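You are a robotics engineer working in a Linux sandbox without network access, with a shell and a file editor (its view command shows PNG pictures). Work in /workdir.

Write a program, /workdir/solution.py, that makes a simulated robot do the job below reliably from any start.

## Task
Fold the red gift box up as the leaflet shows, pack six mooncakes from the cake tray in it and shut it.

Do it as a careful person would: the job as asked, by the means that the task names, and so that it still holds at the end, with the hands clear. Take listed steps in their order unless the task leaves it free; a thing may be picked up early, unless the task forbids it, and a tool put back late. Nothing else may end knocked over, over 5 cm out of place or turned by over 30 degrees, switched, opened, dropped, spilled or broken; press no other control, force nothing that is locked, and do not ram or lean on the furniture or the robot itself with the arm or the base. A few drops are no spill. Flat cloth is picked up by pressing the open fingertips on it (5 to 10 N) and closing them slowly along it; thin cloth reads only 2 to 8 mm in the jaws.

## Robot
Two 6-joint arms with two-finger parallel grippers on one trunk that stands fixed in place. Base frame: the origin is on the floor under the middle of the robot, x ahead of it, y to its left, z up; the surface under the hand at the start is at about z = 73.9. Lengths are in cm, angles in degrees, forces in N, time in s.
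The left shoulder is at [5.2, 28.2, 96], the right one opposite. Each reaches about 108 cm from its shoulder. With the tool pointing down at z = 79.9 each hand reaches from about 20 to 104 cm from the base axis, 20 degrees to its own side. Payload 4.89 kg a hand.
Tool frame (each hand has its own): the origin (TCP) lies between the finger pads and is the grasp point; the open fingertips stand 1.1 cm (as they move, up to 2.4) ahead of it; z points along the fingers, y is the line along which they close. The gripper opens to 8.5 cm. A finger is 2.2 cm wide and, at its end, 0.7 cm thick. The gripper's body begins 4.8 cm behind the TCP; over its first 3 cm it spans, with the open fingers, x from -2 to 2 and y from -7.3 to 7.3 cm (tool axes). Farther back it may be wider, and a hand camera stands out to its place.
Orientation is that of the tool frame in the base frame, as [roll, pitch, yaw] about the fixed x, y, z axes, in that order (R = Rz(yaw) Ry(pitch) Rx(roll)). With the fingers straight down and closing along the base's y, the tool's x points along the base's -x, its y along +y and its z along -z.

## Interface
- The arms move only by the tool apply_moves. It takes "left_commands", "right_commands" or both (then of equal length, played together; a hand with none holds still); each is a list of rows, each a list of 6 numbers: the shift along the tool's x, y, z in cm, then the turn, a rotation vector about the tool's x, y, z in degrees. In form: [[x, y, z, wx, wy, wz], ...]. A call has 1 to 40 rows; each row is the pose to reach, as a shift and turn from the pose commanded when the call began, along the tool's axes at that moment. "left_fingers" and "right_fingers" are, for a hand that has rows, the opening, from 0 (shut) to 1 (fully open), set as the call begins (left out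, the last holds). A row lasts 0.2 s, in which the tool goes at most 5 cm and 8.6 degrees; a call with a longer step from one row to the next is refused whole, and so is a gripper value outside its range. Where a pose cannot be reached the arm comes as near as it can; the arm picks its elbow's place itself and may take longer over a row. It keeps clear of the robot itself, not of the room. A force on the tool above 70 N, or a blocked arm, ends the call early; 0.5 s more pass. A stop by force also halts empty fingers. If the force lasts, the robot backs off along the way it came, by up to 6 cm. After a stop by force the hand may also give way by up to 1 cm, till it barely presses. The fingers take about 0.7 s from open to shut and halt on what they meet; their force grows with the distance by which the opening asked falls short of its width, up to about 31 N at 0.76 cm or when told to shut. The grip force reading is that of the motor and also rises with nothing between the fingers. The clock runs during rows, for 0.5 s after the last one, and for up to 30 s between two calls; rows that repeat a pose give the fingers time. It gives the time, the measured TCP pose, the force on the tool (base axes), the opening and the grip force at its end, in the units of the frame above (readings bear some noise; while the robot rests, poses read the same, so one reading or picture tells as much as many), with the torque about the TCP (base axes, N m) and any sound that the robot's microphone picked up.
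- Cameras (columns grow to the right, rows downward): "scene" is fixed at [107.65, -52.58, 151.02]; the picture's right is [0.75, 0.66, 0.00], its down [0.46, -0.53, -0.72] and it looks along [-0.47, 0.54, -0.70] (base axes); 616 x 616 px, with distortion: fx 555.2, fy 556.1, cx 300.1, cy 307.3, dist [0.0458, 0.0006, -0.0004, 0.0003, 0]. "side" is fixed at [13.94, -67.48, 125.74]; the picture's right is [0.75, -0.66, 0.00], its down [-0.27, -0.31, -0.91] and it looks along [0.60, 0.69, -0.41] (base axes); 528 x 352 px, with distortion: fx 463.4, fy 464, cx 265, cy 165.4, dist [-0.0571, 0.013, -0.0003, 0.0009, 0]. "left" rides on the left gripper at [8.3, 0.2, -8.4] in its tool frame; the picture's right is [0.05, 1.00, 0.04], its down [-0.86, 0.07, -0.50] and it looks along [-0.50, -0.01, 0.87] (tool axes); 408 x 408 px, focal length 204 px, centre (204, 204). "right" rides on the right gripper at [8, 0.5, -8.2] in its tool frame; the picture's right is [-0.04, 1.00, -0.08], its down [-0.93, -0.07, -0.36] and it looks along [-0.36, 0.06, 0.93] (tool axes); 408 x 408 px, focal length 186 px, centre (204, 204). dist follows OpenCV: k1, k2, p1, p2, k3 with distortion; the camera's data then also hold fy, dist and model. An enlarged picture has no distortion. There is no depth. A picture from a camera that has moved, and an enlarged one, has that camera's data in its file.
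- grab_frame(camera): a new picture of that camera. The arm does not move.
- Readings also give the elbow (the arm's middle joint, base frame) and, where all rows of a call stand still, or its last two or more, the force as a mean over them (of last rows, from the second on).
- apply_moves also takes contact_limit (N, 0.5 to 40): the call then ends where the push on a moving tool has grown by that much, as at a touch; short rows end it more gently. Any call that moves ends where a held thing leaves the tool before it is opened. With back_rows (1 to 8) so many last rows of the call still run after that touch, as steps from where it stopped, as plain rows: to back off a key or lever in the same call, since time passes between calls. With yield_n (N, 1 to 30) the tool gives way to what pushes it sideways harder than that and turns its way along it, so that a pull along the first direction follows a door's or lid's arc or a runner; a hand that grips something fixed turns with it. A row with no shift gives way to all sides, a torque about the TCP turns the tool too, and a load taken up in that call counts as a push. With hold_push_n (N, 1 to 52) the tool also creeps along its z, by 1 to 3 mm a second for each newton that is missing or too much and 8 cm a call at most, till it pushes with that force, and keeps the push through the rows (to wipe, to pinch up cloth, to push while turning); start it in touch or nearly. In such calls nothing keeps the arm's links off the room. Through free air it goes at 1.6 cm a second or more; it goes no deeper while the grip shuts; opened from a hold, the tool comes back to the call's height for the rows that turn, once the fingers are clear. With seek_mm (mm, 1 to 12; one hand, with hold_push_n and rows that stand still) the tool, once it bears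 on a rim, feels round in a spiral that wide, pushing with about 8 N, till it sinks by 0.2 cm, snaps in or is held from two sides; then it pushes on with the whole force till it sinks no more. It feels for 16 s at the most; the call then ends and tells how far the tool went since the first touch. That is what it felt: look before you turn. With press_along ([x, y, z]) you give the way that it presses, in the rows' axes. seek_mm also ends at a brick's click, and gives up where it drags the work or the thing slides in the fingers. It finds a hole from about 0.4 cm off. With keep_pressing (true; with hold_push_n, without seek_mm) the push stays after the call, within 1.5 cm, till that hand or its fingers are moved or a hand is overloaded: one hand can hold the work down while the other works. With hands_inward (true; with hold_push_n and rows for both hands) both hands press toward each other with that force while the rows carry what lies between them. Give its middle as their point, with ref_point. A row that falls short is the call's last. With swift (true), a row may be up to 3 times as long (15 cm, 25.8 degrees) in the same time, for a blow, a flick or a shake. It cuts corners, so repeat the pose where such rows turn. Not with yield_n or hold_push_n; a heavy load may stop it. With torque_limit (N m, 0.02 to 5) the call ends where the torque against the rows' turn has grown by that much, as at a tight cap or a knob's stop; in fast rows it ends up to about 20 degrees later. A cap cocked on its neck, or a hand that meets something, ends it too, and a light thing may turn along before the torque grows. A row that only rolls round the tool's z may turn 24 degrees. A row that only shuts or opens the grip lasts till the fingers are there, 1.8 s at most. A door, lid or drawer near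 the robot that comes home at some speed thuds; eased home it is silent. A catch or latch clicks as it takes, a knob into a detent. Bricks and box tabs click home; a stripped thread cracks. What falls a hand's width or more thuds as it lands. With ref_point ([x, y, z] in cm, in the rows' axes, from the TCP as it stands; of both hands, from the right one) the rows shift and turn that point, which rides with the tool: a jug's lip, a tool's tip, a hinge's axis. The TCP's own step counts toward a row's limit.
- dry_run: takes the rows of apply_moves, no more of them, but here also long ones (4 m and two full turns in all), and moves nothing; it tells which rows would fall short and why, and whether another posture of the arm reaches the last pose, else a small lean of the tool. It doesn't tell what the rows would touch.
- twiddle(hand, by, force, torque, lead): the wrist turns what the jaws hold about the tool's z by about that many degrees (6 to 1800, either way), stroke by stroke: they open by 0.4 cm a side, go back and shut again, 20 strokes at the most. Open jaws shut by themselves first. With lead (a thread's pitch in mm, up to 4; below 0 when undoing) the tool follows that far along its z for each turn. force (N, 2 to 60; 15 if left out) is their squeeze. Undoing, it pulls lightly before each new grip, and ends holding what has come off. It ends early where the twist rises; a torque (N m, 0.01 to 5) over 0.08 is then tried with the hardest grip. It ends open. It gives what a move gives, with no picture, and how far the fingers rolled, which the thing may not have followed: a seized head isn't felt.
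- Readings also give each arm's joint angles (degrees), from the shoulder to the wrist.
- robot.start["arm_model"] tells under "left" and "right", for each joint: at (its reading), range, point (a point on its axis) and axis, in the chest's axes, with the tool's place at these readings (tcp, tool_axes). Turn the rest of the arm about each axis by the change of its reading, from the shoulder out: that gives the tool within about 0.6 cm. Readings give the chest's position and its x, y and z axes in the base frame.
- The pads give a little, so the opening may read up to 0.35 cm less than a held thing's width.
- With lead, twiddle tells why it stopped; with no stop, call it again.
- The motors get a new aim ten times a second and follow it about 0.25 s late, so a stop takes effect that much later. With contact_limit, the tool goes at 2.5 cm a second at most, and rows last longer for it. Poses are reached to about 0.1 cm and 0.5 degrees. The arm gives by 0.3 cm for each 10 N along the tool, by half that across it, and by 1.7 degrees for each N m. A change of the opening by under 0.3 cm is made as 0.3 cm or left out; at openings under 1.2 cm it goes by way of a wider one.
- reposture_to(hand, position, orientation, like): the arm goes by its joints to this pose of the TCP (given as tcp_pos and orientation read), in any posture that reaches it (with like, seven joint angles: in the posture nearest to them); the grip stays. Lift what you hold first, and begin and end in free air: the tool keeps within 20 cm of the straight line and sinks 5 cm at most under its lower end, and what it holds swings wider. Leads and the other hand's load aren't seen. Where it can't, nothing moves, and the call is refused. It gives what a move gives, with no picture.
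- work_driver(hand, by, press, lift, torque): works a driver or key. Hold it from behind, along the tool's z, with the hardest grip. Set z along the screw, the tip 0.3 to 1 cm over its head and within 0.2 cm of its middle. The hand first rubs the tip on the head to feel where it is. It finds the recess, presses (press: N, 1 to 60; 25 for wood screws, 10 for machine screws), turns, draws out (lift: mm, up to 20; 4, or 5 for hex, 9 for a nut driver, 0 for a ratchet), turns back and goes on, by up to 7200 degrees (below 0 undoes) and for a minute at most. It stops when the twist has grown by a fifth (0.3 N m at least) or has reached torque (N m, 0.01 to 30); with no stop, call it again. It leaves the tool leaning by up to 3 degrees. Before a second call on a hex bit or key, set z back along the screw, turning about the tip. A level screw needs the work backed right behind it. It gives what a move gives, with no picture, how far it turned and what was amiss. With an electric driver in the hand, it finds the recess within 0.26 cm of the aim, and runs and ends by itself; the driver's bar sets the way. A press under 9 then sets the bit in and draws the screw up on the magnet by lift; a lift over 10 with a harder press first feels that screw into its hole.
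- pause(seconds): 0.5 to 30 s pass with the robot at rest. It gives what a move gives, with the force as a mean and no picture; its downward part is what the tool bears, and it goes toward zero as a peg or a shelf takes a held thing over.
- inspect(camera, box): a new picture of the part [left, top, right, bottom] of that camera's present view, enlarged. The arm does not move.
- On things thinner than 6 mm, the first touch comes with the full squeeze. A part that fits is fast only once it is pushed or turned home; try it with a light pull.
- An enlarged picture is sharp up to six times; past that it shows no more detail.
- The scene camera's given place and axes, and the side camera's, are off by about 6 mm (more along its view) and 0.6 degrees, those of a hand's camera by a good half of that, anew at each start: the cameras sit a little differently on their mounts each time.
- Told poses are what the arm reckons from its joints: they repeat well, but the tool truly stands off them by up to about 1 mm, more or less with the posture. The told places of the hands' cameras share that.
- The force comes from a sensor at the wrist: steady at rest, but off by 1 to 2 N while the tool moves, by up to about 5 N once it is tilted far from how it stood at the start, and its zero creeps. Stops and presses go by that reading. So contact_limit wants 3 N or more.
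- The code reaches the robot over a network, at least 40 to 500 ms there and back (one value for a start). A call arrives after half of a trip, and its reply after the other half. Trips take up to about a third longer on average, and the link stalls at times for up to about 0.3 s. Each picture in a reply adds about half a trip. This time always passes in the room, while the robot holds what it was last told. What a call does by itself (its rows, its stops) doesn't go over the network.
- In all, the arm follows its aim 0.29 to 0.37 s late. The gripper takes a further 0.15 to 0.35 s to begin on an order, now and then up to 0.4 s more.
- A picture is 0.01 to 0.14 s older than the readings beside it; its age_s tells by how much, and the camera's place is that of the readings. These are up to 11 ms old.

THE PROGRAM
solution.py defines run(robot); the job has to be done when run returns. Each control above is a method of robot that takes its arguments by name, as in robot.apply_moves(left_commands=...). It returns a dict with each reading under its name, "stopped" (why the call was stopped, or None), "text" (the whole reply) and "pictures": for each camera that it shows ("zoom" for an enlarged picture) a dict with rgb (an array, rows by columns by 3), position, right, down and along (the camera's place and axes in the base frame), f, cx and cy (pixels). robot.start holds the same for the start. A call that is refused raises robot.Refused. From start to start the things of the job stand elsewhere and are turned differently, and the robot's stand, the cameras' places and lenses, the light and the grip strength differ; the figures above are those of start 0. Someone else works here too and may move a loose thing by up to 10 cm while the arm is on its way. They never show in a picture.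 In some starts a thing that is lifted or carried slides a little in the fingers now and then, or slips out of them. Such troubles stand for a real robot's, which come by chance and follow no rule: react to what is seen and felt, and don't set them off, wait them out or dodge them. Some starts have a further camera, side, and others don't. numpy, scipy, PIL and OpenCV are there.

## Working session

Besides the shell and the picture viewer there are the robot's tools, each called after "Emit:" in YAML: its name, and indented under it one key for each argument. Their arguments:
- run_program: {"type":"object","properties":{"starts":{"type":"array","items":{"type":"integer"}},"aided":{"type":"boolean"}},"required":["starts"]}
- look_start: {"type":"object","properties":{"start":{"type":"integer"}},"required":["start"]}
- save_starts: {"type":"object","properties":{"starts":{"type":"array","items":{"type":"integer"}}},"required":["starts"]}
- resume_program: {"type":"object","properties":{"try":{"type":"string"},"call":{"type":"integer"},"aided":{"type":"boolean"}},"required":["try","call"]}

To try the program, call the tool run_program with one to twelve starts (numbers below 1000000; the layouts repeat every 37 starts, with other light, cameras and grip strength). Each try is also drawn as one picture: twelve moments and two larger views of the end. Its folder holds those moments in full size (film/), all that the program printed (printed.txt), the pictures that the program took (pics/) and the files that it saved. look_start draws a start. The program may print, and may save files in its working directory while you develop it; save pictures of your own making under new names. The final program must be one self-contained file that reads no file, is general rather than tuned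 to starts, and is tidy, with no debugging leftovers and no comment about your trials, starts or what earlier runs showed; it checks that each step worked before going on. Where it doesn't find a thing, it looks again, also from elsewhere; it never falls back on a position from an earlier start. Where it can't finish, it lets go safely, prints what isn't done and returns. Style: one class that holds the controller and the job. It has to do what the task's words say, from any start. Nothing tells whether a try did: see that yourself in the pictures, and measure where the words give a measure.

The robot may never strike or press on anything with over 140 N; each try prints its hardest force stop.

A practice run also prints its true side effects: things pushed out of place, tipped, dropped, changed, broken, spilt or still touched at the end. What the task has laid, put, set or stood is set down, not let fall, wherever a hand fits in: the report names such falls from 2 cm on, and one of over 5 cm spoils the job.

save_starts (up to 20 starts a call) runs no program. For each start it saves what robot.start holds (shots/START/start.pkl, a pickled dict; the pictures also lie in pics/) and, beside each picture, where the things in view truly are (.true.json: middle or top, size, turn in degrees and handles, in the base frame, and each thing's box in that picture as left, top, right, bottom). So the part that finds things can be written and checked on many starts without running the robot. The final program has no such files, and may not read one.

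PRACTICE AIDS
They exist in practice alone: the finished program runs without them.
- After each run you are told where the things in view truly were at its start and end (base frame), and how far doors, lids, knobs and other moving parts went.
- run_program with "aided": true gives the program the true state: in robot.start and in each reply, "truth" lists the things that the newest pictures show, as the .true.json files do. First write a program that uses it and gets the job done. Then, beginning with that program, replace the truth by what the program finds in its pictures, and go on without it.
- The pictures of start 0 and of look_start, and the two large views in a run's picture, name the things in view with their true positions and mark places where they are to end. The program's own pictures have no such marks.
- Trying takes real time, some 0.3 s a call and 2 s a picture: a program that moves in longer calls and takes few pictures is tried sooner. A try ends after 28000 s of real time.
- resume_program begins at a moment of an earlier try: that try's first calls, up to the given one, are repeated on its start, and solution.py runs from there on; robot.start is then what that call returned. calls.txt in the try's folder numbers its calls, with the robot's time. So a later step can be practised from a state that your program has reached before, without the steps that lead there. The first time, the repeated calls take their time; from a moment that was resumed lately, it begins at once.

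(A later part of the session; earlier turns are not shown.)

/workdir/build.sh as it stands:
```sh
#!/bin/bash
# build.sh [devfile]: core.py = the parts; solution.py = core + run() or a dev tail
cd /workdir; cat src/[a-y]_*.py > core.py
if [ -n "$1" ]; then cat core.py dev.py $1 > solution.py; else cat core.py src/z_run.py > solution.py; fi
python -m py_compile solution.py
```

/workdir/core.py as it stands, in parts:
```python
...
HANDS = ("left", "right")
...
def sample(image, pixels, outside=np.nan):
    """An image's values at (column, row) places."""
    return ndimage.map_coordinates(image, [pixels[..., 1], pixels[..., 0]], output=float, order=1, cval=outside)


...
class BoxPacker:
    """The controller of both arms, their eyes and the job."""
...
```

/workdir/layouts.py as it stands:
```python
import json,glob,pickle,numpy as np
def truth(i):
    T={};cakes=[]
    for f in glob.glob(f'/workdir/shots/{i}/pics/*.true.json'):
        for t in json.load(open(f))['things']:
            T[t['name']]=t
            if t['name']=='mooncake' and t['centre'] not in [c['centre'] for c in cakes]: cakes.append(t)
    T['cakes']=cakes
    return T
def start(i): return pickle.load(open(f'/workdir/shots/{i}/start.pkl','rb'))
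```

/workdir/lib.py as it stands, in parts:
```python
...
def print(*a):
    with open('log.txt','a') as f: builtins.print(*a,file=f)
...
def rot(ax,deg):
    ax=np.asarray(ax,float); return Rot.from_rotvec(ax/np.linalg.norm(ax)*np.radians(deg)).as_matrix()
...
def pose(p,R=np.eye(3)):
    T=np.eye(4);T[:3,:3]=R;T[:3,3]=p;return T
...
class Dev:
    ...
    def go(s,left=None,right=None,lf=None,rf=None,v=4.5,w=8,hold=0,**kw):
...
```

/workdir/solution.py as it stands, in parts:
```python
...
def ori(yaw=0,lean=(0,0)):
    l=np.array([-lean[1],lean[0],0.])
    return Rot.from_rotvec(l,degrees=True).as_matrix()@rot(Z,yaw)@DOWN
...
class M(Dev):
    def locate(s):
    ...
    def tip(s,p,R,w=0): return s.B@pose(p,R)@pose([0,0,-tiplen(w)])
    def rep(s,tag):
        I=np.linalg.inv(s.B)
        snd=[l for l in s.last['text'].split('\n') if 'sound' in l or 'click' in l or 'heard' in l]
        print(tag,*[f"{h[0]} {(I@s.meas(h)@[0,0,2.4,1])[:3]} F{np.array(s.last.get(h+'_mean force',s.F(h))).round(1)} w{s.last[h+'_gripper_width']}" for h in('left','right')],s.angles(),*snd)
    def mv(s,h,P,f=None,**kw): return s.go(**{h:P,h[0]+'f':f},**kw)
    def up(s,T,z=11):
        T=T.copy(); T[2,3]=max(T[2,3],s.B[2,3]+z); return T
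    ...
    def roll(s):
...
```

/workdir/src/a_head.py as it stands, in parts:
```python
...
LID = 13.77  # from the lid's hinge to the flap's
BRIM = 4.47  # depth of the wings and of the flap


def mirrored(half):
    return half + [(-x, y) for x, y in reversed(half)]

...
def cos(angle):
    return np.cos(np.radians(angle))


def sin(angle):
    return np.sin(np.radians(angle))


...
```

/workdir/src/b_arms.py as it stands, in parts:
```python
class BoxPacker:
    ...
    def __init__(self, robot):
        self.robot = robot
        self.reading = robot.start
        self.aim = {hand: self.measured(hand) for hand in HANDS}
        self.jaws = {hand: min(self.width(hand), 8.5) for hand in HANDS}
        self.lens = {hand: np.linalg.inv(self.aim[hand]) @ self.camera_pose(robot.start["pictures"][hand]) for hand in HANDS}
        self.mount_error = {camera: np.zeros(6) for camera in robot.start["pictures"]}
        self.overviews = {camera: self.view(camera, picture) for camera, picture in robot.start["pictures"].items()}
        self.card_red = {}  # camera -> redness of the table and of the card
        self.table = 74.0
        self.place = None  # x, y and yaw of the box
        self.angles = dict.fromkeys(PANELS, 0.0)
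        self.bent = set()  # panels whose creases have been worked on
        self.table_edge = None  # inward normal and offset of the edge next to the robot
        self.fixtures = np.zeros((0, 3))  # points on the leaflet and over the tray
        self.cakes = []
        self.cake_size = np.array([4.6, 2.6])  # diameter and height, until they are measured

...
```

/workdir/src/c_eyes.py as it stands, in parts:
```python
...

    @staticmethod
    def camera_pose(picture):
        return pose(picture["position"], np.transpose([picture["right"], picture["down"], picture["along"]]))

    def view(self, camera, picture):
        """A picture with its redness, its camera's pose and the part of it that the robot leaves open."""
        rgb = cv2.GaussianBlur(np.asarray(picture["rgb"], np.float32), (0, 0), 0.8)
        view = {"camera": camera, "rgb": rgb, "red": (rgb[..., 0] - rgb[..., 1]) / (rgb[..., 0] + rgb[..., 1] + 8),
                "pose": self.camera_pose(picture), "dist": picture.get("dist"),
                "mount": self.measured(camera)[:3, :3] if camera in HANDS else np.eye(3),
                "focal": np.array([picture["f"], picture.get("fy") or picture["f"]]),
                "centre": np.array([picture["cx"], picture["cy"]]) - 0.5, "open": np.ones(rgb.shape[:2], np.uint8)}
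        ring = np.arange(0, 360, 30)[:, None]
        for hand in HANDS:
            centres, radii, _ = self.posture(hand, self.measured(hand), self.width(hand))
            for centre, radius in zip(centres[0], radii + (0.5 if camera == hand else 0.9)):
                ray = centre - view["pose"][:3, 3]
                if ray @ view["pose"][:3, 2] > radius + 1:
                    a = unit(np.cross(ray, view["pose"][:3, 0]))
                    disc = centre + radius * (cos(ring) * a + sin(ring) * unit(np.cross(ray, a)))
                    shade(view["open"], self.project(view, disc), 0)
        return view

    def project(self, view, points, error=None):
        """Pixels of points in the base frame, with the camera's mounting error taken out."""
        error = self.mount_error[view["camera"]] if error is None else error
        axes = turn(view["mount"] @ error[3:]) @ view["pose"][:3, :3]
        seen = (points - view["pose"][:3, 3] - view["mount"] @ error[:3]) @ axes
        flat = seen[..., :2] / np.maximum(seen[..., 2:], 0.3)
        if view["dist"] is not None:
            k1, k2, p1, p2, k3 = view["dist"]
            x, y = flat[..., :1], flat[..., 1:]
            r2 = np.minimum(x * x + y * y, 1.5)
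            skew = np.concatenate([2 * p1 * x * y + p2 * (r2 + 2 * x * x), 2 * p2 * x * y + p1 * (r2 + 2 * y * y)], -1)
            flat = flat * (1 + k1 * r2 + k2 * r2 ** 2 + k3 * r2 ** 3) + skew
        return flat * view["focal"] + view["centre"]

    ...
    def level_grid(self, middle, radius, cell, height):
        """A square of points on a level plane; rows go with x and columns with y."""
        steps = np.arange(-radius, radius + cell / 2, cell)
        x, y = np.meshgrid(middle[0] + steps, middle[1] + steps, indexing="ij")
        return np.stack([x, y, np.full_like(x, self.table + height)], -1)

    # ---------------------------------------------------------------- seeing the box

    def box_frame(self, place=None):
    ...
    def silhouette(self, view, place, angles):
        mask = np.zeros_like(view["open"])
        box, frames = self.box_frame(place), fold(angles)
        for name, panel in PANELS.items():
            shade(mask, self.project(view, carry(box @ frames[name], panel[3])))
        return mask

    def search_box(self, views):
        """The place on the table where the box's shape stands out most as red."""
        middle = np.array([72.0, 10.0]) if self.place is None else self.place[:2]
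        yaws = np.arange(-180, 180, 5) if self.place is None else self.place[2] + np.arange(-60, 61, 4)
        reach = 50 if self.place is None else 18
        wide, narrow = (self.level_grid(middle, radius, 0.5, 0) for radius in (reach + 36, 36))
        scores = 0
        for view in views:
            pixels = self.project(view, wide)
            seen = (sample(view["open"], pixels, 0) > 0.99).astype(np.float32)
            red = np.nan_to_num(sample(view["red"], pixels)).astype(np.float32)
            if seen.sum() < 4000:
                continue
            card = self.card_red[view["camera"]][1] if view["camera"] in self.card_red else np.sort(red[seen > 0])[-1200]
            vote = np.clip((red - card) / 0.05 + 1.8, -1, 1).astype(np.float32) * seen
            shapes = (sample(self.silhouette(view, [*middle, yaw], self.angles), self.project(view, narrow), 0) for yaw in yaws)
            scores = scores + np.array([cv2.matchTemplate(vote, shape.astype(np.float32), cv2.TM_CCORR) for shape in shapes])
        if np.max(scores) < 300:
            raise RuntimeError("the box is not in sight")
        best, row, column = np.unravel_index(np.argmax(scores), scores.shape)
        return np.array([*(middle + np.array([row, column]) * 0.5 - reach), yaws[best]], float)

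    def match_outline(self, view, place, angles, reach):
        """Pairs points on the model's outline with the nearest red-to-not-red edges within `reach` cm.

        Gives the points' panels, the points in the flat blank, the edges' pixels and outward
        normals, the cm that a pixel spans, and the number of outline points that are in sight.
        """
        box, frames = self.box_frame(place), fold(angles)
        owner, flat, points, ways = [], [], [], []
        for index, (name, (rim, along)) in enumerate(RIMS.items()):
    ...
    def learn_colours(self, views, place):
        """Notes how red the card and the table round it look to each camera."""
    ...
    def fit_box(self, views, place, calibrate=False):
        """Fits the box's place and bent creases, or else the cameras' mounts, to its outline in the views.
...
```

```bash
cd /workdir && cat > old/e8.py <<'E'
def run(robot):
    s=M(robot); s.locate()
    for w,z,lean,d in((0,-.15,(0,0),1),(0,-.5,(0,0),-1),(7.5,-.7,(0,0),1),(0,-.2,(0,35),-1),(0,-.2,(-25,25),1)):
        at=lambda x,y,z:s.tip([x,y,z],ori(0,lean),w)
        s.mv('left',[s.up(at(0,0,1),4),at(0,0,1)],f=w); s.mv('left',at(0,0,z),v=.5,hold=2); s.rep(f'press {w} {z} {lean}')
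        s.mv('left',at(0,6*d,z),v=1,hold=2); s.rep('drag')
        s.mv('left',at(0,6*d,4)); s.locate()
    for z,a,dy in((-.2,12,3),(.1,-12,-3)):
        D=lambda u:pose([0,dy*u,0],rot(Z,a*u))
        L=lambda u,z:s.B@D(u)@np.linalg.inv(s.B)@s.tip([0,19,z],ori(0,(0,25)))
        R=lambda u,z:s.B@D(u)@np.linalg.inv(s.B)@s.tip([0,-2,z],ori(0,(0,-25)))
        s.go(left=L(0,4),right=R(0,4),lf=0,rf=0); s.go(left=L(0,z),right=R(0,z),v=1,hold=2); s.rep('press')
        s.go(left=[L(u,z) for u in(.25,.5,.75,1)],right=[R(u,z) for u in(.25,.5,.75,1)],v=.7,hold=2); s.rep('drag')
        s.go(left=L(1,4),right=R(1,4)); s.locate()
E
cat old/lib.py old/e4.py > solution.py && echo >> solution.py && cat old/e8.py >> solution.py && python -c "import solution; print(solution.M)"
```

```text
<class 'solution.M'>
```

Emit:
run_program:
  starts: [0]
  aided: true

```text
start 0: the program ran to its end; ended at 55 s after 36 calls; force stops 0; side effects: none; picture: runs/027_start0/film.png
truly, at the start (base frame, cm): red gift box middle [67.4, 15.2, 74.0], turned 3.0 degrees; mooncake middle [66.9, -23.0, 75.7], turned -58.0 degrees; red gift box inside top [67.4, 15.3, 74.1], turned 3.0 degrees; mooncake middle [73.3, -24.4, 75.7], turned -155.0 degrees; mooncake middle [62.5, -12.3, 75.7], turned 74.0 degrees; mooncake middle [60.5, -21.4, 75.7], turned 23.0 degrees; mooncake middle [75.4, -16.6, 75.7], turned -60.0 degrees; mooncake middle [69.0, -15.6, 75.7], turned 54.0 degrees; red gift box back wall middle [67.0, 25.0, 74.0], turned to -0.0 degrees (shut 90.0, open 0.0); red gift box right back ear middle [79.1, 25.5, 74.0], turned to 0.0 degrees (shut 90.0, open 0.0); red gift box lid middle [66.5, 34.4, 74.0], turned to 0.0 degrees (shut 90.0, open 0.0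); red gift box right lid wing middle [77.7, 35.3, 74.0], turned to 0.0 degrees (shut 90.0, open 0.0); red gift box right side middle [79.6, 15.8, 74.0], turned to 0.0 degrees (shut 90.0, open 0.0); gift box leaflet middle [95.3, 24.3, 87.2], turned -89.0 degrees; red gift box left back ear middle [54.8, 24.4, 74.0], turned to 0.0 degrees (shut 90.0, open 0.0); red gift box left lid wing middle [55.3, 34.3, 74.0], turned to 0.0 degrees (shut 90.0, open 0.0)
truly, at the end (base frame, cm): red gift box middle [68.5, 19.8, 74.0], turned 2.0 degrees; mooncake middle [66.9, -23.0, 75.7], turned -58.0 degrees; red gift box inside top [68.5, 19.9, 74.1], turned 2.0 degrees; mooncake middle [73.3, -24.4, 75.7], turned -155.0 degrees; mooncake middle [62.5, -12.3, 75.7], turned 74.0 degrees; mooncake middle [60.5, -21.4, 75.7], turned 23.0 degrees; mooncake middle [75.4, -16.6, 75.7], turned -60.0 degrees; mooncake middle [69.0, -15.6, 75.7], turned 54.0 degrees; red gift box lid middle [67.9, 39.1, 74.0], turned to 0.0 degrees (shut 90.0, open 0.0); red gift box front wall middle [68.8, 10.0, 74.0], turned to 0.0 degrees (shut 90.0, open 0.0); red gift box lid flap middle [67.6, 48.1, 74.0], turned to 0.0 degrees (shut 90.0, open 0.0); red gift box wall top middle [68.9, 7.1, 74.0], turned to 0.0 degrees (shut 90.0, open 0.0); red gift box back wall middle [68.2, 29.6, 74.0], turned to -0.0 degrees (shut 90.0, open 0.0); red gift box right lid wing middle [79.1, 39.8, 74.0], turned to 0.1 degrees (shut 90.0, open 0.0); red gift box inner wall middle [69.0, 4.4, 74.0], turned to -0.0 degrees (shut 90.0, open 0.0); red gift box left side middle [56.3, 19.4, 74.0], turned to 0.1 degrees (shut 90.0, open 0.0)
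truly, parts that move: red gift box back wall turns from 90 (shut) to 0 (open) degrees: -0 at the start, -0 to -0 on the way, -0 at the end; red gift box right back ear turns from 90 (shut) to 0 (open) degrees: 0 at the start, 0 to 0.1 on the way, 0.1 at the end; red gift box lid turns from 90 (shut) to 0 (open) degrees: 0 at the start, 0 to 0 on the way, 0 at the end; red gift box right lid wing turns from 90 (shut) to 0 (open) degrees: 0 at the start, 0 to 0.1 on the way, 0.1 at the end; red gift box right side turns from 90 (shut) to 0 (open) degrees: 0 at the start, 0 to 0.1 on the way, 0.1 at the end; red gift box left back ear turns from 90 (shut) to 0 (open) degrees: 0 at the start, 0 to 0.1 on the way, 0.1 at the end; red gift box left lid wing turns from 90 (shut) to 0 (open) degrees: 0 at the start, 0 to 0.1 on the way, 0.1 at the end; red gift box front wall turns from 90 (shut) to 0 (open) degrees: -0 at the start, -0 to -0 on the way, 0 at the end
```

```bash
cd /workdir; for r in $(ls -d runs/* | tail -1); do echo $r; sed -E 's/ r \[.*w8\.[0-9]+//; s/box.*//' $r/log.txt | cut -c1-200; done
```

```text
runs/027_start0
locate (67.41+15.19j) 2.5 
press 0 -0.15 (0, 0) l [ 0.02 -0.03  0.18] F[-1.6 -1.2  5.6] w0.0 
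drag l [0.08 5.89 0.18] F[-0.5 -3.9  6.4] w0.0 
locate (67.3+19.8j) 2.3 
press 0 -0.5 (0, 0) l [ 0.06 -0.01  0.15] F[-4.3  1.2 15.1] w0.0 
drag l [ 0.15 -5.86  0.17] F[-1.7  6.  14.9] w0.0 
locate (67.78+15j) 2.2 
press 7.5 -0.7 (0, 0) l [ 0.   -0.03 -0.88] F[-5.  0. 15.] w7.75 
drag l [ 0.14  5.79 -0.91] F[ 0.2 -5.1 13.9] w7.75 
   STOP stopped in row 2 (left hand): the held thing left the tool; the commanded pose is now the measured one
locate (67.68+19.98j) 2.0 
press 0 -0.2 (0, 35) l [-0.01 -0.02  0.32] F[-5.2 -2.4 11.8] w0.0 
drag l [ 0.11 -5.77  0.33] F[-2.8  3.8 12.8] w0.0 
locate (68.08+14.5j) 1.9 
press 0 -0.2 (-25, 25) l [-0.04  0.01  0.65] F[-4.6 -0.6 18.4] w0.0 
drag l [0.03 5.71 0.65] F[-2.  -8.7 18.8] w0.0 
locate (67.98+19.76j) 1.3 
press l [-0.02 19.02  0.25] F[-3.8 -2.3  9.7] w0.0 r [-0.03 -1.96  0.26] F[-1.6 -0.9  8.3] w0.0 
drag l [-3.71 21.61  0.23] F[ 4.2 -1.4 11. ] w0.0 r [0.45 0.99 0.28] F[-1.1 -4.2  9.7] w0.0 
locate (67.74+22.31j) 10.1 
press l [-0.01 19.06  0.3 ] F[-2.3 -1.8  4.3] w0.0 r [-0.01 -1.98  0.33] F[-0.5  0.   4.3] w0.0 
drag l [ 3.97 15.64  0.31] F[-4.3  0.4  6.2] w0.0 r [-0.38 -4.92  0.31] F[0.2 1.2 4.7] w0.0 
locate (68.5+19.8j) 1.7 
```

```bash
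cd /workdir && python - <<'E'
s=open('src/c_eyes.py').read()
a=s.index('    def search_box'); b=s.index('    def match_outline')
s=s[:a]+'''    def search_box(self, views):
        """The place on the table where the box's shape stands out most as redder than what lies round it."""
        middle, reach = (np.array([72.0, 10.0, 0.0]), 50) if self.place is None else (self.place, 18)
        yaws = middle[2] + np.arange(-90, 91, 5)
        wide, narrow = (self.level_grid(middle, radius, 1, 0) for radius in (reach + 40, 40))
        scores = np.zeros((len(yaws), 2 * reach + 1, 2 * reach + 1))
        for view in views:
            red, seen = self.lay_out(view, view["red"], wide)
            votes = [np.float32(np.clip((red - level) / 0.03, -1, 1) * seen) for level in np.arange(0.16, 0.45, 0.04)]
            for score, yaw in zip(scores, yaws):
                mask = self.silhouette(view, [*middle[:2], yaw], self.angles)
                shape = np.float32(sample(mask, self.project(view, narrow), 0))
                ring = ndimage.maximum_filter(shape, 7) - shape
                pattern = shape - ring * shape.sum() / (ring.sum() + 1)
                score += np.max([cv2.matchTemplate(vote, pattern, cv2.TM_CCORR) for vote in votes], 0)
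        best, row, column = np.unravel_index(np.argmax(scores), scores.shape)
        return np.array([middle[0] + row - reach, middle[1] + column - reach, yaws[best]])

'''+s[b:]
s=s.replace('''    # ---------------------------------------------------------------- seeing the box
''','''    def lay_out(self, view, image, grid):
        """The values of one of a view's images at a grid's points, and which of those it sees."""
        pixels = self.project(view, grid)
        return sample(image, pixels, 0), sample(view["open"], pixels, 0) > 0.99

    # ---------------------------------------------------------------- seeing the box
''')
open('src/c_eyes.py','w').write(s)
E
touch src/z_run.py; ./build.sh; cat > t1.py <<'E'
from core import *
from layouts import *
import time,types,pickle
np.set_printoptions(precision=2,suppress=True,linewidth=200)
P=[]
for i in range(20):
    s=start(i); b=truth(i)['red gift box']
    t=time.time(); p=BoxPacker(types.SimpleNamespace(start=s))
    vs=[v for c,v in p.overviews.items() if c not in HANDS]
    pl=p.search_box(vs[:1]); t1=time.time()-t
    p.table=b['centre'][2]-.07
    vs=list(p.overviews.values())
    p.learn_colours(vs,pl)
    t=time.time(); w,a,e,c=p.fit_box(vs,pl,True)
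    tr=np.array([*b['centre'][:2],b['yaw']]); p.place=w; p.mount_error=e; P.append(p.__dict__)
    print(i,pl-tr,w-tr,c.sum(0),round(t1,1),round(time.time()-t,1))
pickle.dump(P,open('/tmp/P.pkl','wb'))
E
python t1.py; cat > t2.py <<'E'
from core import *
import pickle
def load():
    out=[]
    for d in pickle.load(open('/tmp/P.pkl','rb')):
        p=BoxPacker(d['robot']); p.__dict__.update({k:d[k] for k in('table','place','mount_error','card_red')}); out.append(p)
    return out
def mont(ims,cols,f='v/m.png'):
    ims=[np.dstack([i]*3) if i.ndim==2 else i for i in ims]
    while len(ims)%cols: ims.append(ims[0]*0)
    cv2.imwrite(f,np.clip(np.vstack([np.hstack(ims[i:i+cols]) for i in range(0,len(ims),cols)]),0,255).astype(np.uint8)[...,::-1])
if __name__=='__main__':
    ims=[]
    for p in load():
        for c in('scene','right'):
            v=p.overviews[c]; w=np.log((v['rgb'][...,0]+4)/(v['rgb'][...,2]+4))
            im=cv2.applyColorMap(np.clip((w+.4)*110,0,255).astype(np.uint8),cv2.COLORMAP_TURBO)[...,::-1]
            ims.append(cv2.resize(im*(.4+.6*v['open'][...,None]),(190,190),interpolation=cv2.INTER_AREA))
    mont(ims,8)
E
python t2.py
```

```text
0 [-1.4  1.8  2. ] [ 0.16 -0.15 -0.47] [627 638] 0.2 0.4
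1 [ 1.1 -1.1  0. ] [0.28 0.13 0.6 ] [625 648] 0.2 0.4
2 [0.9 0.3 0. ] [ 0.12 -0.21  0.34] [548 567] 0.2 0.3
3 [-0.3  0.8 -1. ] [ 0.37  0.18 -0.29] [578 594] 0.2 0.4
4 [ 1.6 -5.6  2. ] [ 0.56 -0.13  0.05] [613 625] 0.2 0.4
5 [2.7 0.3 4. ] [0.38 0.25 0.35] [635 649] 0.2 0.5
6 [-0.2  0.3 -2. ] [-0.1  -0.24 -0.45] [563 574] 0.2 0.4
7 [-1.1  1.  -2. ] [-0.06  0.02 -0.59] [641 652] 0.2 0.4
8 [-1.8  1.  -3. ] [ 0.02  0.05 -0.13] [648 667] 0.2 0.3
9 [-0.4  2.3  0. ] [-0.05  0.06  0.68] [571 614] 0.2 0.4
10 [ 0.4 -0.9 -1. ] [ 0.28 -0.28 -0.28] [609 665] 0.2 0.4
11 [ 0.8 -0.1  2. ] [-0.16  0.11  0.15] [636 650] 0.2 0.4
12 [ 1.1 -0.8  2. ] [ 0.33 -0.55 -0.35] [514 593] 0.2 0.4
13 [ 0.1 -0.2  2. ] [0.07 0.13 0.2 ] [587 601] 0.2 0.4
14 [ 0.  -0.1  0. ] [ 0.16 -0.1  -0.56] [660 676] 0.2 0.4
15 [-0.7 -0.1 -3. ] [-0.09 -0.32 -0.52] [624 638] 0.2 0.3
16 [ 0.5 -0.9 -2. ] [-0.13 -0.1  -0.3 ] [608 633] 0.2 0.4
17 [-0.1  0.4  1. ] [ 0.23  0.17 -0.21] [599 621] 0.2 0.4
18 [-1.6  0.2 -2. ] [-0.02  0.31  0.6 ] [644 653] 0.2 0.4
19 [-0.8  0.4  1. ] [ 0.18 -0.24 -0.27] [661 682] 0.2 0.4
```

View /workdir/v/m.png

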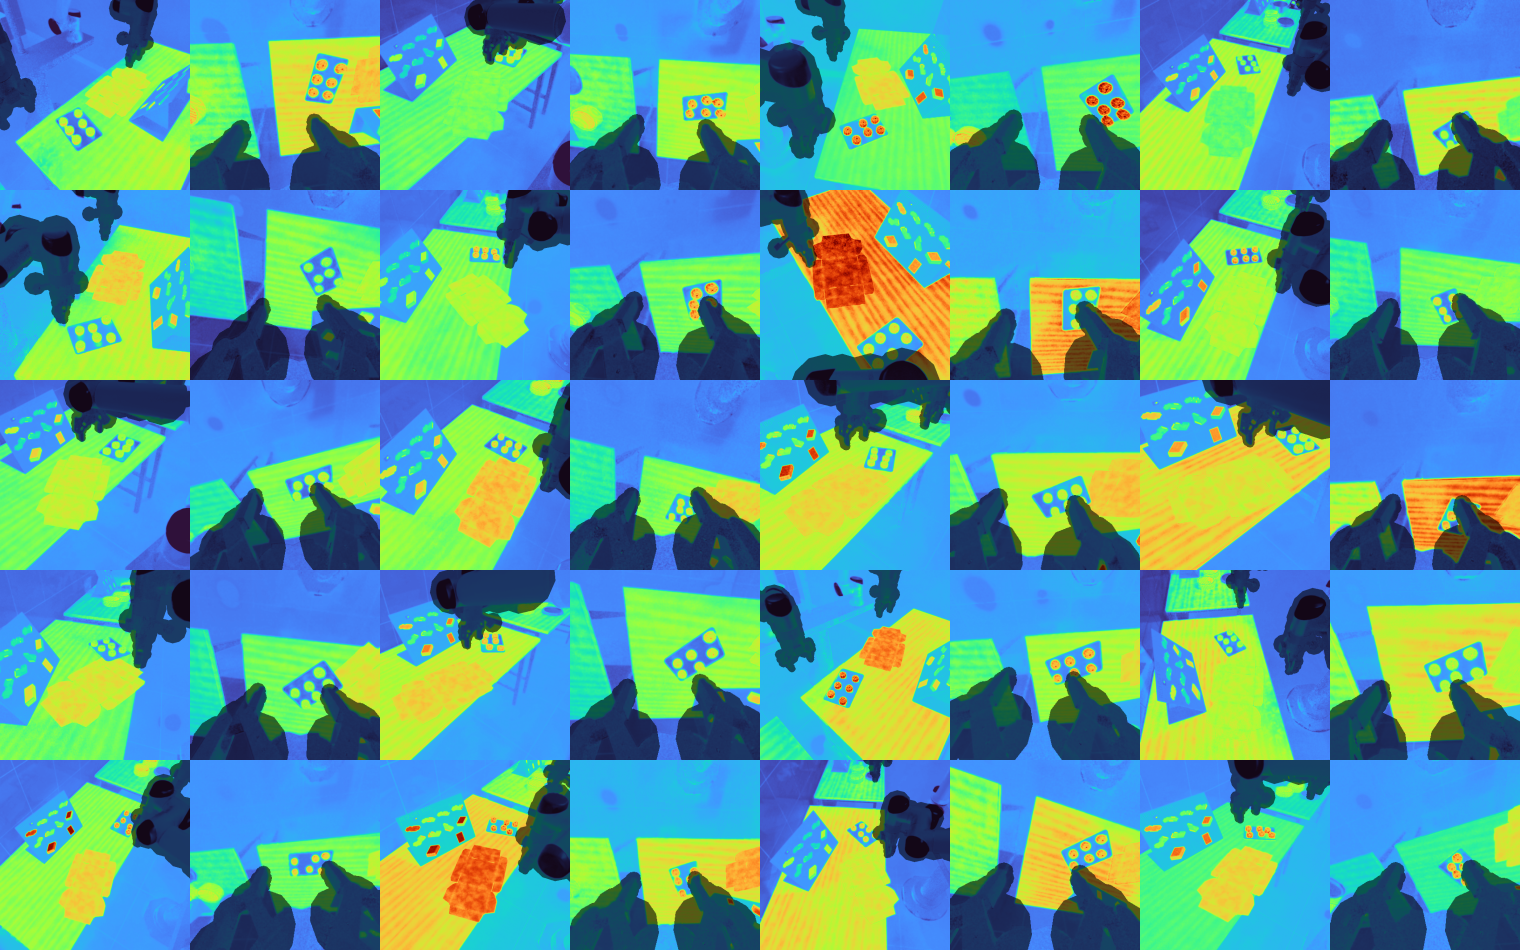

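```bash
cd /workdir && cat > t3.py <<'E'
from t2 import *
from layouts import *
ims=[]
for i,p in enumerate(load()):
    if i not in(0,1,2,4,10,12,13,15,16,18,19,5): continue
    c=np.mean([k['centre'] for k in truth(i)['cakes']],0)
    g=p.level_grid(c+[0,5,0],20,.16,3)
    v=p.overviews['right']
    im=np.dstack([p.lay_out(v,v['rgb'][...,k],g)[0] for k in range(3)])
    L=np.log(im.sum(2)+10); gx,gy=np.gradient(ndimage.gaussian_filter(L,.8)); n=np.hypot(gx,gy)+.02; gx/=n;gy/=n
    a,b,d=(ndimage.gaussian_filter(q,1.1/.16) for q in(gx*gx,gx*gy,gy*gy))
    e=(a+d)/2-np.hypot((a-d)/2,b)
    ims+=[255*(im/255)**.7,np.sqrt(e)*600]
mont(ims,6)
E
python t3.py; ls runs/019_start0/pics | head -30; python -c "
from layouts import *
for i in (0,1,2,3): print([(c['size'],c['centre'][2]) for c in truth(i)['cakes']])"
```

```text
179_scene.json
179_scene.png
307_scene.json
307_scene.png
308_side.json
308_side.png
309_zoom.json
309_zoom.png
310_zoom.json
310_zoom.png
[([4.9, 4.9, 2.7], 75.7), ([4.9, 4.9, 2.7], 75.7), ([4.9, 4.9, 2.7], 75.7), ([4.9, 4.9, 2.7], 75.7), ([4.9, 4.9, 2.7], 75.7), ([4.9, 4.9, 2.7], 75.7)]
[([4.6, 4.6, 2.8], 76.2), ([4.6, 4.6, 2.8], 76.2), ([4.6, 4.6, 2.8], 76.2), ([4.6, 4.6, 2.8], 76.2), ([4.6, 4.6, 2.8], 76.2), ([4.6, 4.6, 2.8], 76.2)]
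[([4.5, 4.5, 2.5], 76.1), ([4.5, 4.5, 2.5], 76.1), ([4.5, 4.5, 2.5], 76.1), ([4.5, 4.5, 2.5], 76.1), ([4.5, 4.5, 2.5], 76.1), ([4.5, 4.5, 2.5], 76.1)]
[([4.5, 4.5, 2.5], 75.0), ([4.5, 4.5, 2.5], 75.0), ([4.5, 4.5, 2.5], 75.0), ([4.5, 4.5, 2.5], 75.0), ([4.5, 4.5, 2.5], 75.0), ([4.5, 4.5, 2.5], 75.0)]
```

View /workdir/v/m.png

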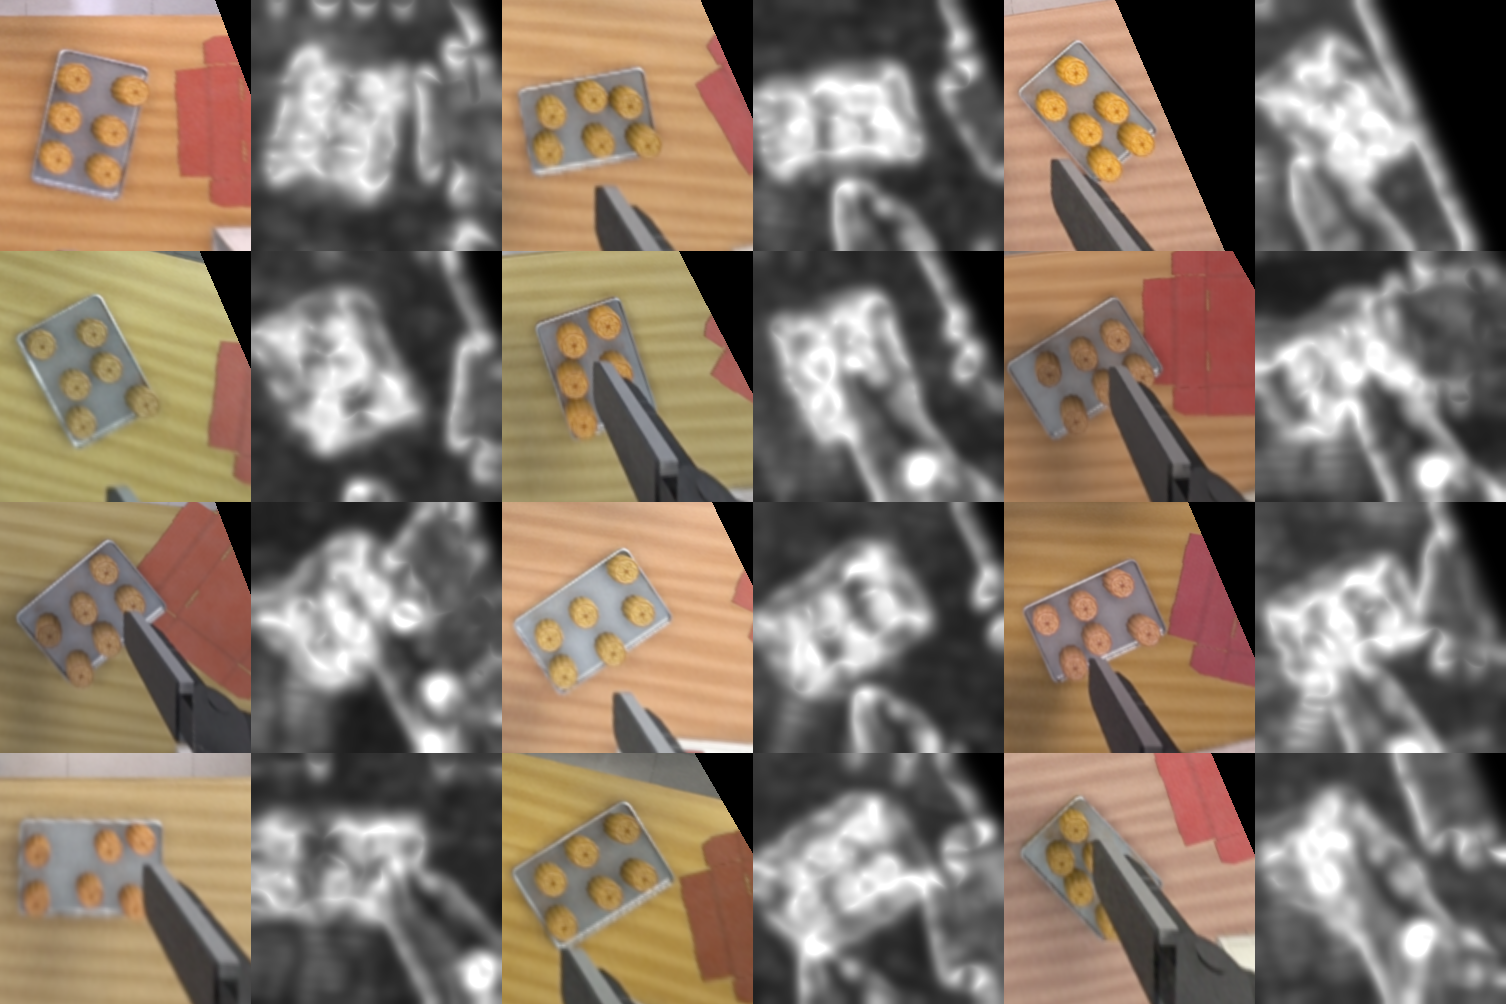

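```bash
cd /workdir && cat > src/d_room.py <<'E'

    # ---------------------------------------------------------------- seeing the cakes and the table

    def cake_outline(self, view, cakes, diameter, height):
        """Points round each cake (x, y, height of its foot): on its top's far rim and on its foot's near rim."""
        ring = cakes[..., None, :] + COMPASS * diameter / 2
        far = (cakes - view["pose"][:3, 3]) @ COMPASS.T > -diameter / 2
        return ring + Z * (self.table + far[..., None] * height)

    def spot_cakes(self, views, middle, radius, foot=TRAY):
        """Rough places of cakes, the clearest first: where edges run along a cake's outline in the views."""
        cell = 0.25
        grids = [self.level_grid(middle, radius + 3, cell, height) for height in (foot, foot + self.cake_size[1])]
        total = count = warm = 0
        for view in views:
            fields = []
            for grid in grids:
                pixels = self.project(view, grid)
                tones = [sample(tone, pixels, 0) for tone in view["tones"]]
                slopes = [dx + 1j * dy for dx, dy in (np.gradient(cv2.GaussianBlur(tone, (0, 0), 0.8), cell) for tone in tones)]
                seen = ndimage.minimum_filter(sample(view["open"], pixels, 0) > 0.99, 5)
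                fields.append((sum(slope ** 2 for slope in slopes) / (sum(abs(slope) ** 2 for slope in slopes) + 0.08) * seen, seen))
            warm = warm + np.sign(tones[0] - self.warm_level[view["camera"]]) * seen
            for way in COMPASS[::2]:
                far = (grids[0] - view["pose"][:3, 3]) @ way > -self.cake_size[0] / 2
                shift = -np.round(way[:2] * self.cake_size[0] / 2 / cell).astype(int)
                edge, seen = (np.where(far, np.roll(top, shift, (0, 1)), np.roll(low, shift, (0, 1))) for low, top in zip(*fields))
                total, count = total + (edge / complex(*way[:2]) ** 2).real, count + seen
        score = total / (count + 4) * (ndimage.minimum_filter(warm, 7) > 0)
        peaks = (score == ndimage.maximum_filter(score, 23)) & (score > 0.33)
        self.scores = np.sort(score[peaks])[::-1]
        return list((grids[0][peaks] - Z * self.table)[np.argsort(-score[peaks])])

    def measure_cakes(self, views, cakes, resize=False):
        """Exact places of cakes from the sharpest edges near their outlines; with `resize`, their size too."""
        steps = np.arange(-0.8, 0.81, 0.05)
        cakes, size = np.array(cakes), self.cake_size.copy()
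        for spread in (0.5, 0.3, 0.25):
            rows, offsets = [], []
            for view in views:
                ring = self.cake_outline(view, cakes, *size)
                pixels = self.project(view, ring[:, :, None] + steps[:, None] * COMPASS[:, None])
                slope = np.linalg.norm([ndimage.gaussian_filter1d(sample(tone, pixels, 0), 1.5, order=1, mode="nearest")
                                        for tone in view["tones"]], axis=0)
                best = np.argmax(slope * np.exp(-(steps / spread) ** 4 / 8), -1)
                good = (sample(view["open"], pixels, 0).min(-1) > 0.99) & (slope.max(-1) > 0.25)
                rays = ring - view["pose"][:3, 3]
                lean = np.sum(rays * COMPASS, -1) / -rays[..., 2]
                for cake, way in zip(*np.nonzero(good)):
                    rows.append(np.append(np.outer(np.arange(len(cakes)) == cake, COMPASS[way, :2]), [0.5, max(lean[cake, way], 0)]))
                    offsets.append(steps[best[cake, way]])
            prior = np.diag([0.3] * 2 * len(cakes) + [0.5 if resize else 5] * 2)
            rows, offsets = np.vstack([*rows, prior]), np.append(offsets, np.zeros(len(prior)))
            change = np.zeros(len(prior))
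            for _ in range(8):
                weight = 1 / np.hypot(1, (offsets - rows @ change) / 0.1)
                change = np.linalg.lstsq(rows * weight[:, None], offsets * weight, rcond=None)[0]
            cakes[:, :2] += change[:-2].reshape(-1, 2)
            size += change[-2:]
        if resize:
            self.cake_size = size
        return list(cakes)

    def chart_table(self, views):
        """Finds the table's edge next to the robot, the cakes, and the room that tray and leaflet take up."""
        grid = self.level_grid(self.place, 75, 1, 0)
        votes = []
        for view in views:
            warmth, seen = self.lay_out(view, view["tones"][0], grid)
            votes.append(np.sign(warmth - self.warm_level[view["camera"]]) * seen)
        top = np.where(np.min(votes, 0) < 0, -1, np.max(votes, 0))
        near = np.hypot(*(grid[..., :2] - self.place[:2]).T).T < 50
        bins, edges = np.arange(-45, 0, 0.25), []
        for yaw in np.arange(-35, 35.1, 0.5):
            inward = np.array([cos(yaw), sin(yaw)])
            profile = np.histogram((grid[near][:, :2] - self.place[:2]) @ inward, bins, weights=top[near])[0]
            rise = np.convolve(profile, np.repeat([1, -1], 10), "valid")
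            edges.append((rise.max(), *inward, self.place[:2] @ inward + bins[rise.argmax() + 10]))
        self.table_edge = np.array(max(edges)[1:])

        cakes = [cake for cake in self.spot_cakes(views, self.place[:2] - [0, 20], 55) if self.inland(cake) > 1]
        self.cakes = [cake for cake in cakes if np.linalg.norm(cake - np.median(cakes[:5], 0)) < 22][:CAKES]
        solid = ndimage.grey_closing(np.sum(votes, 0) <= 0, 7) & (self.inland(grid) > 2)
        tall = solid & (self.inland(grid) > 20)
        for cake in self.cakes:
            tall &= np.linalg.norm(grid[..., :2] - cake[:2], axis=-1) > 9
        run = np.cumsum(tall, 0)
        run -= np.maximum.accumulate(run * ~tall, 0)
        heights = np.where(solid, np.clip(3 * run, 3, 27), -1)
        self.room = grid[0, 0], ndimage.distance_transform_edt(np.arange(40) > heights[..., None]) - 0.5

    def inland(self, points):
        """How far points lie behind the table's edge."""
        return points[..., :2] @ self.table_edge[:2] - self.table_edge[2]

    def elbow_room(self, points):
        """How far points are from the tray, the leaflet and all that is not known to be bare table."""
        corner, distances = self.room
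        return ndimage.map_coordinates(distances, np.moveaxis(points - corner, -1, 0), order=1, mode="nearest")
E
python - <<'E'
s=open('/workdir/src/a_head.py').read()
s=s.replace('''BRIM = 4.47  # depth of the wings and of the flap
''','''BRIM = 4.47  # depth of the wings and of the flap
TRAY = 0.4  # height of the tray's bottom over the table
CAKES = 6
COMPASS = np.array([[np.cos(angle), np.sin(angle), 0] for angle in np.arange(48) * np.pi / 24])
''')
open('/workdir/src/a_head.py','w').write(s)
s=open('/workdir/src/b_arms.py').read()
s=s.replace('''        self.card_red = {}''','''        self.warm_level = {camera: self.split_warmth(view) for camera, view in self.overviews.items()}
        self.card_red = {}''')
s=s.replace('''        self.fixtures = np.zeros((0, 3))  # points on the leaflet and over the tray
''','''        self.room = np.zeros(3), np.full((1, 1, 1), 99.0)  # a grid's corner and its distances from things
''')
open('/workdir/src/b_arms.py','w').write(s)
s=open('/workdir/src/c_eyes.py').read()
a=s.index('        rgb = cv2.Gauss'); b=s.index('                "pose": self.camera_pose')
s=s[:a]+'''        red, green, blue = cv2.split(cv2.GaussianBlur(np.asarray(picture["rgb"], np.float32) + 4, (0, 0), 0.8))
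        view = {"camera": camera, "red": (red - green) / (red + green),
                "tones": [np.log(red / blue), 2 * np.log(red / green), 0.7 * np.log(red + green)],
'''+s[b:]
s=s.replace('np.ones(rgb.shape[:2], np.uint8)','np.ones(red.shape, np.uint8)')
s=s.replace('''A picture with its redness, its camera's pose''','''A picture's redness, its tones (warmth, hue, brightness), its camera''')
s=s.replace('''    def project(self''','''    @staticmethod
    def split_warmth(view):
        """The warmth that parts wood, card and cakes from the greys of floor, tray and leaflet."""
        warmth = view["tones"][0][view["open"] > 0]
        grey = np.percentile(warmth, 15)
        return grey + np.clip((np.percentile(warmth, 85) - grey) / 2, 0.35, 0.55)

    def project(self''')
open('/workdir/src/c_eyes.py','w').write(s)
E
./build.sh; cat > t3.py <<'E'
from t2 import *
from layouts import *
import time
np.set_printoptions(precision=2,suppress=True,linewidth=200)
ims=[]
for i,p in enumerate(load()):
    T=truth(i); tc=np.array([k['centre'] for k in T['cakes']])
    vs=list(p.overviews.values()); t=time.time()
    p.chart_table(vs); t=time.time()-t
    c=np.array(p.cakes); e=cdist(c[:,:2],tc[:,:2]).min(1)
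    m=np.array(p.measure_cakes([p.overviews['right']],c,True)); d=m[:,:2]-tc[cdist(m[:,:2],tc[:,:2]).argmin(1),:2]
    print(i,p.scores[:9],len(c),e.max().round(1),p.cake_size-T['cakes'][0]['size'][1:],d.std(0),p.table_edge,round(t,1))
    g=p.level_grid(p.place,75,1,0); v=p.overviews['scene']; rgb=start(i)['pictures']['scene']['rgb']
    im=np.dstack([p.lay_out(v,rgb[...,k],g)[0] for k in range(3)])
    h=(p.room[1]<0).sum(2); im[h>0]=im[h>0]*.5+np.c_[0*h[h>0],100*(h[h>0]<=4),h[h>0]*5]; im[abs(p.inland(g))<.5]=255
    ims.append(cv2.resize(im[::-1,::-1][25:-45],None,fx=2.5,fy=2.5,interpolation=0))
mont(ims,4)
E
python t3.py
```

```text
0 [0.76 0.75 0.72 0.72 0.69 0.58 0.43] 6 0.3 [-0.3 -0.1] [0.07 0.06] [ 1.    0.   50.31] 0.7
1 [0.56 0.53 0.53 0.52 0.49 0.48] 6 0.4 [ 0.  -0.2] [0.08 0.08] [ 1.   -0.02 49.45] 0.7
2 [0.6  0.51 0.51 0.49 0.47 0.46] 6 0.4 [0.1 0.1] [0.1  0.16] [ 1.    0.08 65.86] 0.7
3 [0.5  0.43 0.42 0.42 0.4  0.38 0.34] 6 1.1 [0.1 0.1] [0.4  0.13] [ 1.    0.05 64.28] 0.7
4 [0.68 0.58 0.54 0.52 0.47 0.45 0.4 ] 6 1.0 [0.  0.2] [0.2  0.11] [ 0.96 -0.28 53.32] 0.6
5 [0.64 0.58 0.56 0.55 0.51 0.48] 6 0.6 [-0.1  0. ] [0.09 0.13] [ 0.99  0.11 67.65] 0.7
6 [0.68 0.66 0.55 0.47 0.46 0.44 0.33] 6 0.6 [0.1 0.1] [0.13 0.06] [ 0.99 -0.1  62.26] 0.7
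7 [0.61 0.6  0.57 0.52 0.49 0.46 0.42] 6 0.2 [0.1 0.1] [0.06 0.09] [ 0.98 -0.21 53.07] 0.7
8 [0.7  0.63 0.59 0.54 0.53 0.49 0.38 0.36] 6 0.4 [-0.3  0.1] [0.12 0.09] [ 0.98  0.17 55.82] 0.7
9 [0.52 0.45 0.43 0.43 0.4  0.4  0.38 0.37] 6 0.8 [ 0.4 -0.1] [0.27 0.42] [ 0.97 -0.24 57.9 ] 0.7
10 [0.47 0.47 0.44 0.43 0.38 0.36 0.34 0.34] 6 0.9 [0.3 0. ] [0.29 0.2 ] [ 0.99  0.11 54.52] 0.7
11 [0.65 0.56 0.55 0.55 0.52 0.5  0.36] 6 0.5 [ 0.1 -0.2] [0.1  0.22] [ 1.    0.04 59.17] 0.7
12 [0.53 0.48 0.36 0.36 0.35 0.33 0.33] 5 1.1 [0.1 0.1] [0.25 0.37] [ 0.99 -0.12 59.9 ] 0.7
13 [0.59 0.58 0.46 0.42 0.4  0.39] 6 0.8 [0.  0.1] [0.3  0.12] [ 1.   -0.1  55.62] 0.7
14 [0.67 0.62 0.57 0.55 0.5  0.46 0.35] 6 0.4 [ 0.3 -0.1] [0.05 0.11] [ 0.99  0.14 54.74] 0.7
15 [0.52 0.51 0.48 0.45 0.44 0.39 0.35] 5 0.6 [ 0.3 -0.1] [0.1  0.14] [ 1.    0.03 55.04] 0.7
16 [0.66 0.65 0.65 0.61 0.55 0.49] 6 0.3 [0.4 0. ] [0.11 0.12] [ 1.    0.01 58.59] 0.7
17 [0.55 0.5  0.5  0.46 0.43 0.34] 6 0.7 [ 0.2 -0.1] [0.14 0.19] [ 1.   -0.02 60.25] 0.7Traceback (most recent call last):
  File "/workdir/t3.py", line 10, in <module>
    c=np.array(p.cakes); e=cdist(c[:,:2],tc[:,:2]).min(1)
                                 ~^^^^^^
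IndexError: too many indices for array: array is 1-dimensional, but 2 were indexed
```

View /workdir/v/m.png

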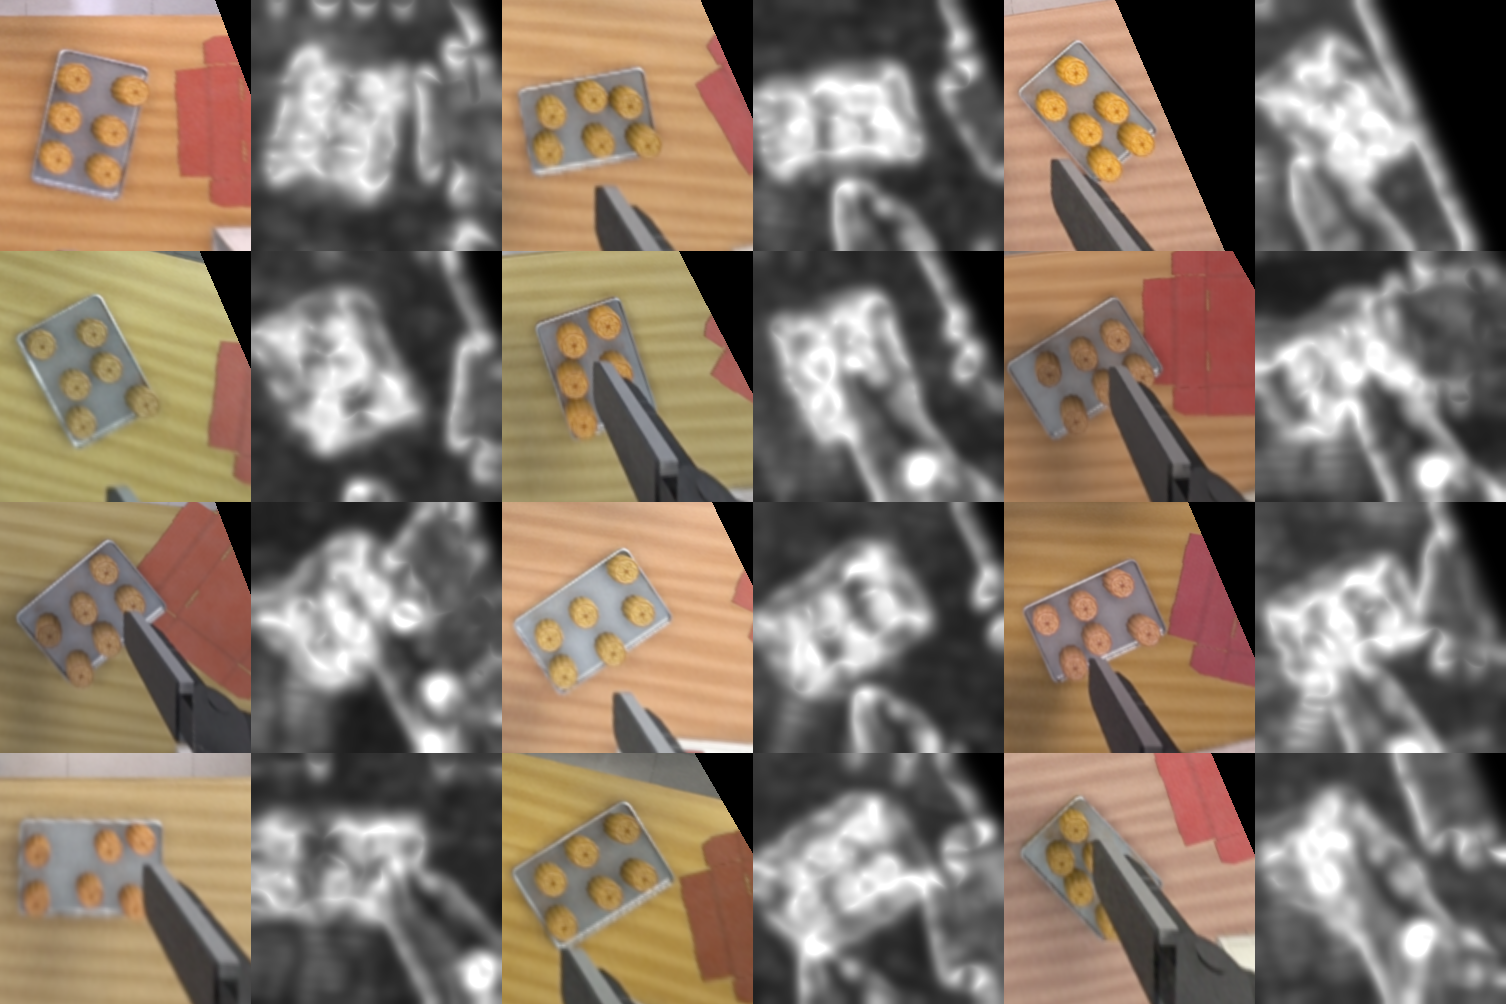

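```bash
cd /workdir && python - <<'E'
from t2 import *
from layouts import *
np.set_printoptions(precision=2,suppress=True,linewidth=200)
P=load()
for i in (12,15,18):
    p=P[i]; vs=list(p.overviews.values()); p.chart_table(vs)
    c=np.array(p.spot_cakes(vs,p.place[:2]-[0,20],55)); print(i,np.c_[c[:,:2],p.scores].tolist().__repr__()[:0],np.c_[c[:,:2],p.scores].T,np.array([k['centre'][:2] for k in truth(i)['cakes']]).T,p.table_edge,sep='\n')
E
```

```text
12

[[ 75.48  69.73  82.23 130.48  76.48  55.23  87.48]
 [-14.   -18.75 -19.    34.   -22.   -61.25 -23.  ]
 [  0.53   0.48   0.36   0.36   0.35   0.33   0.33]]
[[ 75.3  69.9  76.6  80.4  87.   81.9]
 [-14.  -18.5 -22.  -27.9 -22.6 -18. ]]
[ 0.99 -0.12 59.9 ]
15

[[ 70.11  77.86  79.36  73.61  76.11  64.86  75.11]
 [-21.22 -17.22 -25.22 -27.22 -33.22  20.53  37.03]
 [  0.52   0.51   0.48   0.45   0.44   0.39   0.35]]
[[ 73.9  83.4  79.4  76.3  70.3  77.9]
 [-26.9 -28.5 -24.6 -32.9 -21.  -16.8]]
[ 1.    0.03 55.04]
18

[[ 62.83  65.33  62.33  54.58  58.33  70.08]
 [-41.39 -32.39 -26.64 -29.64 -36.14 -39.39]
 [  0.7    0.66   0.65   0.64   0.62   0.6 ]]
[[ 62.3  58.4  65.2  70.1  54.7  63. ]
 [-26.9 -36.3 -32.5 -39.6 -29.7 -41.4]]
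[ 0.89  0.45 49.86]
```

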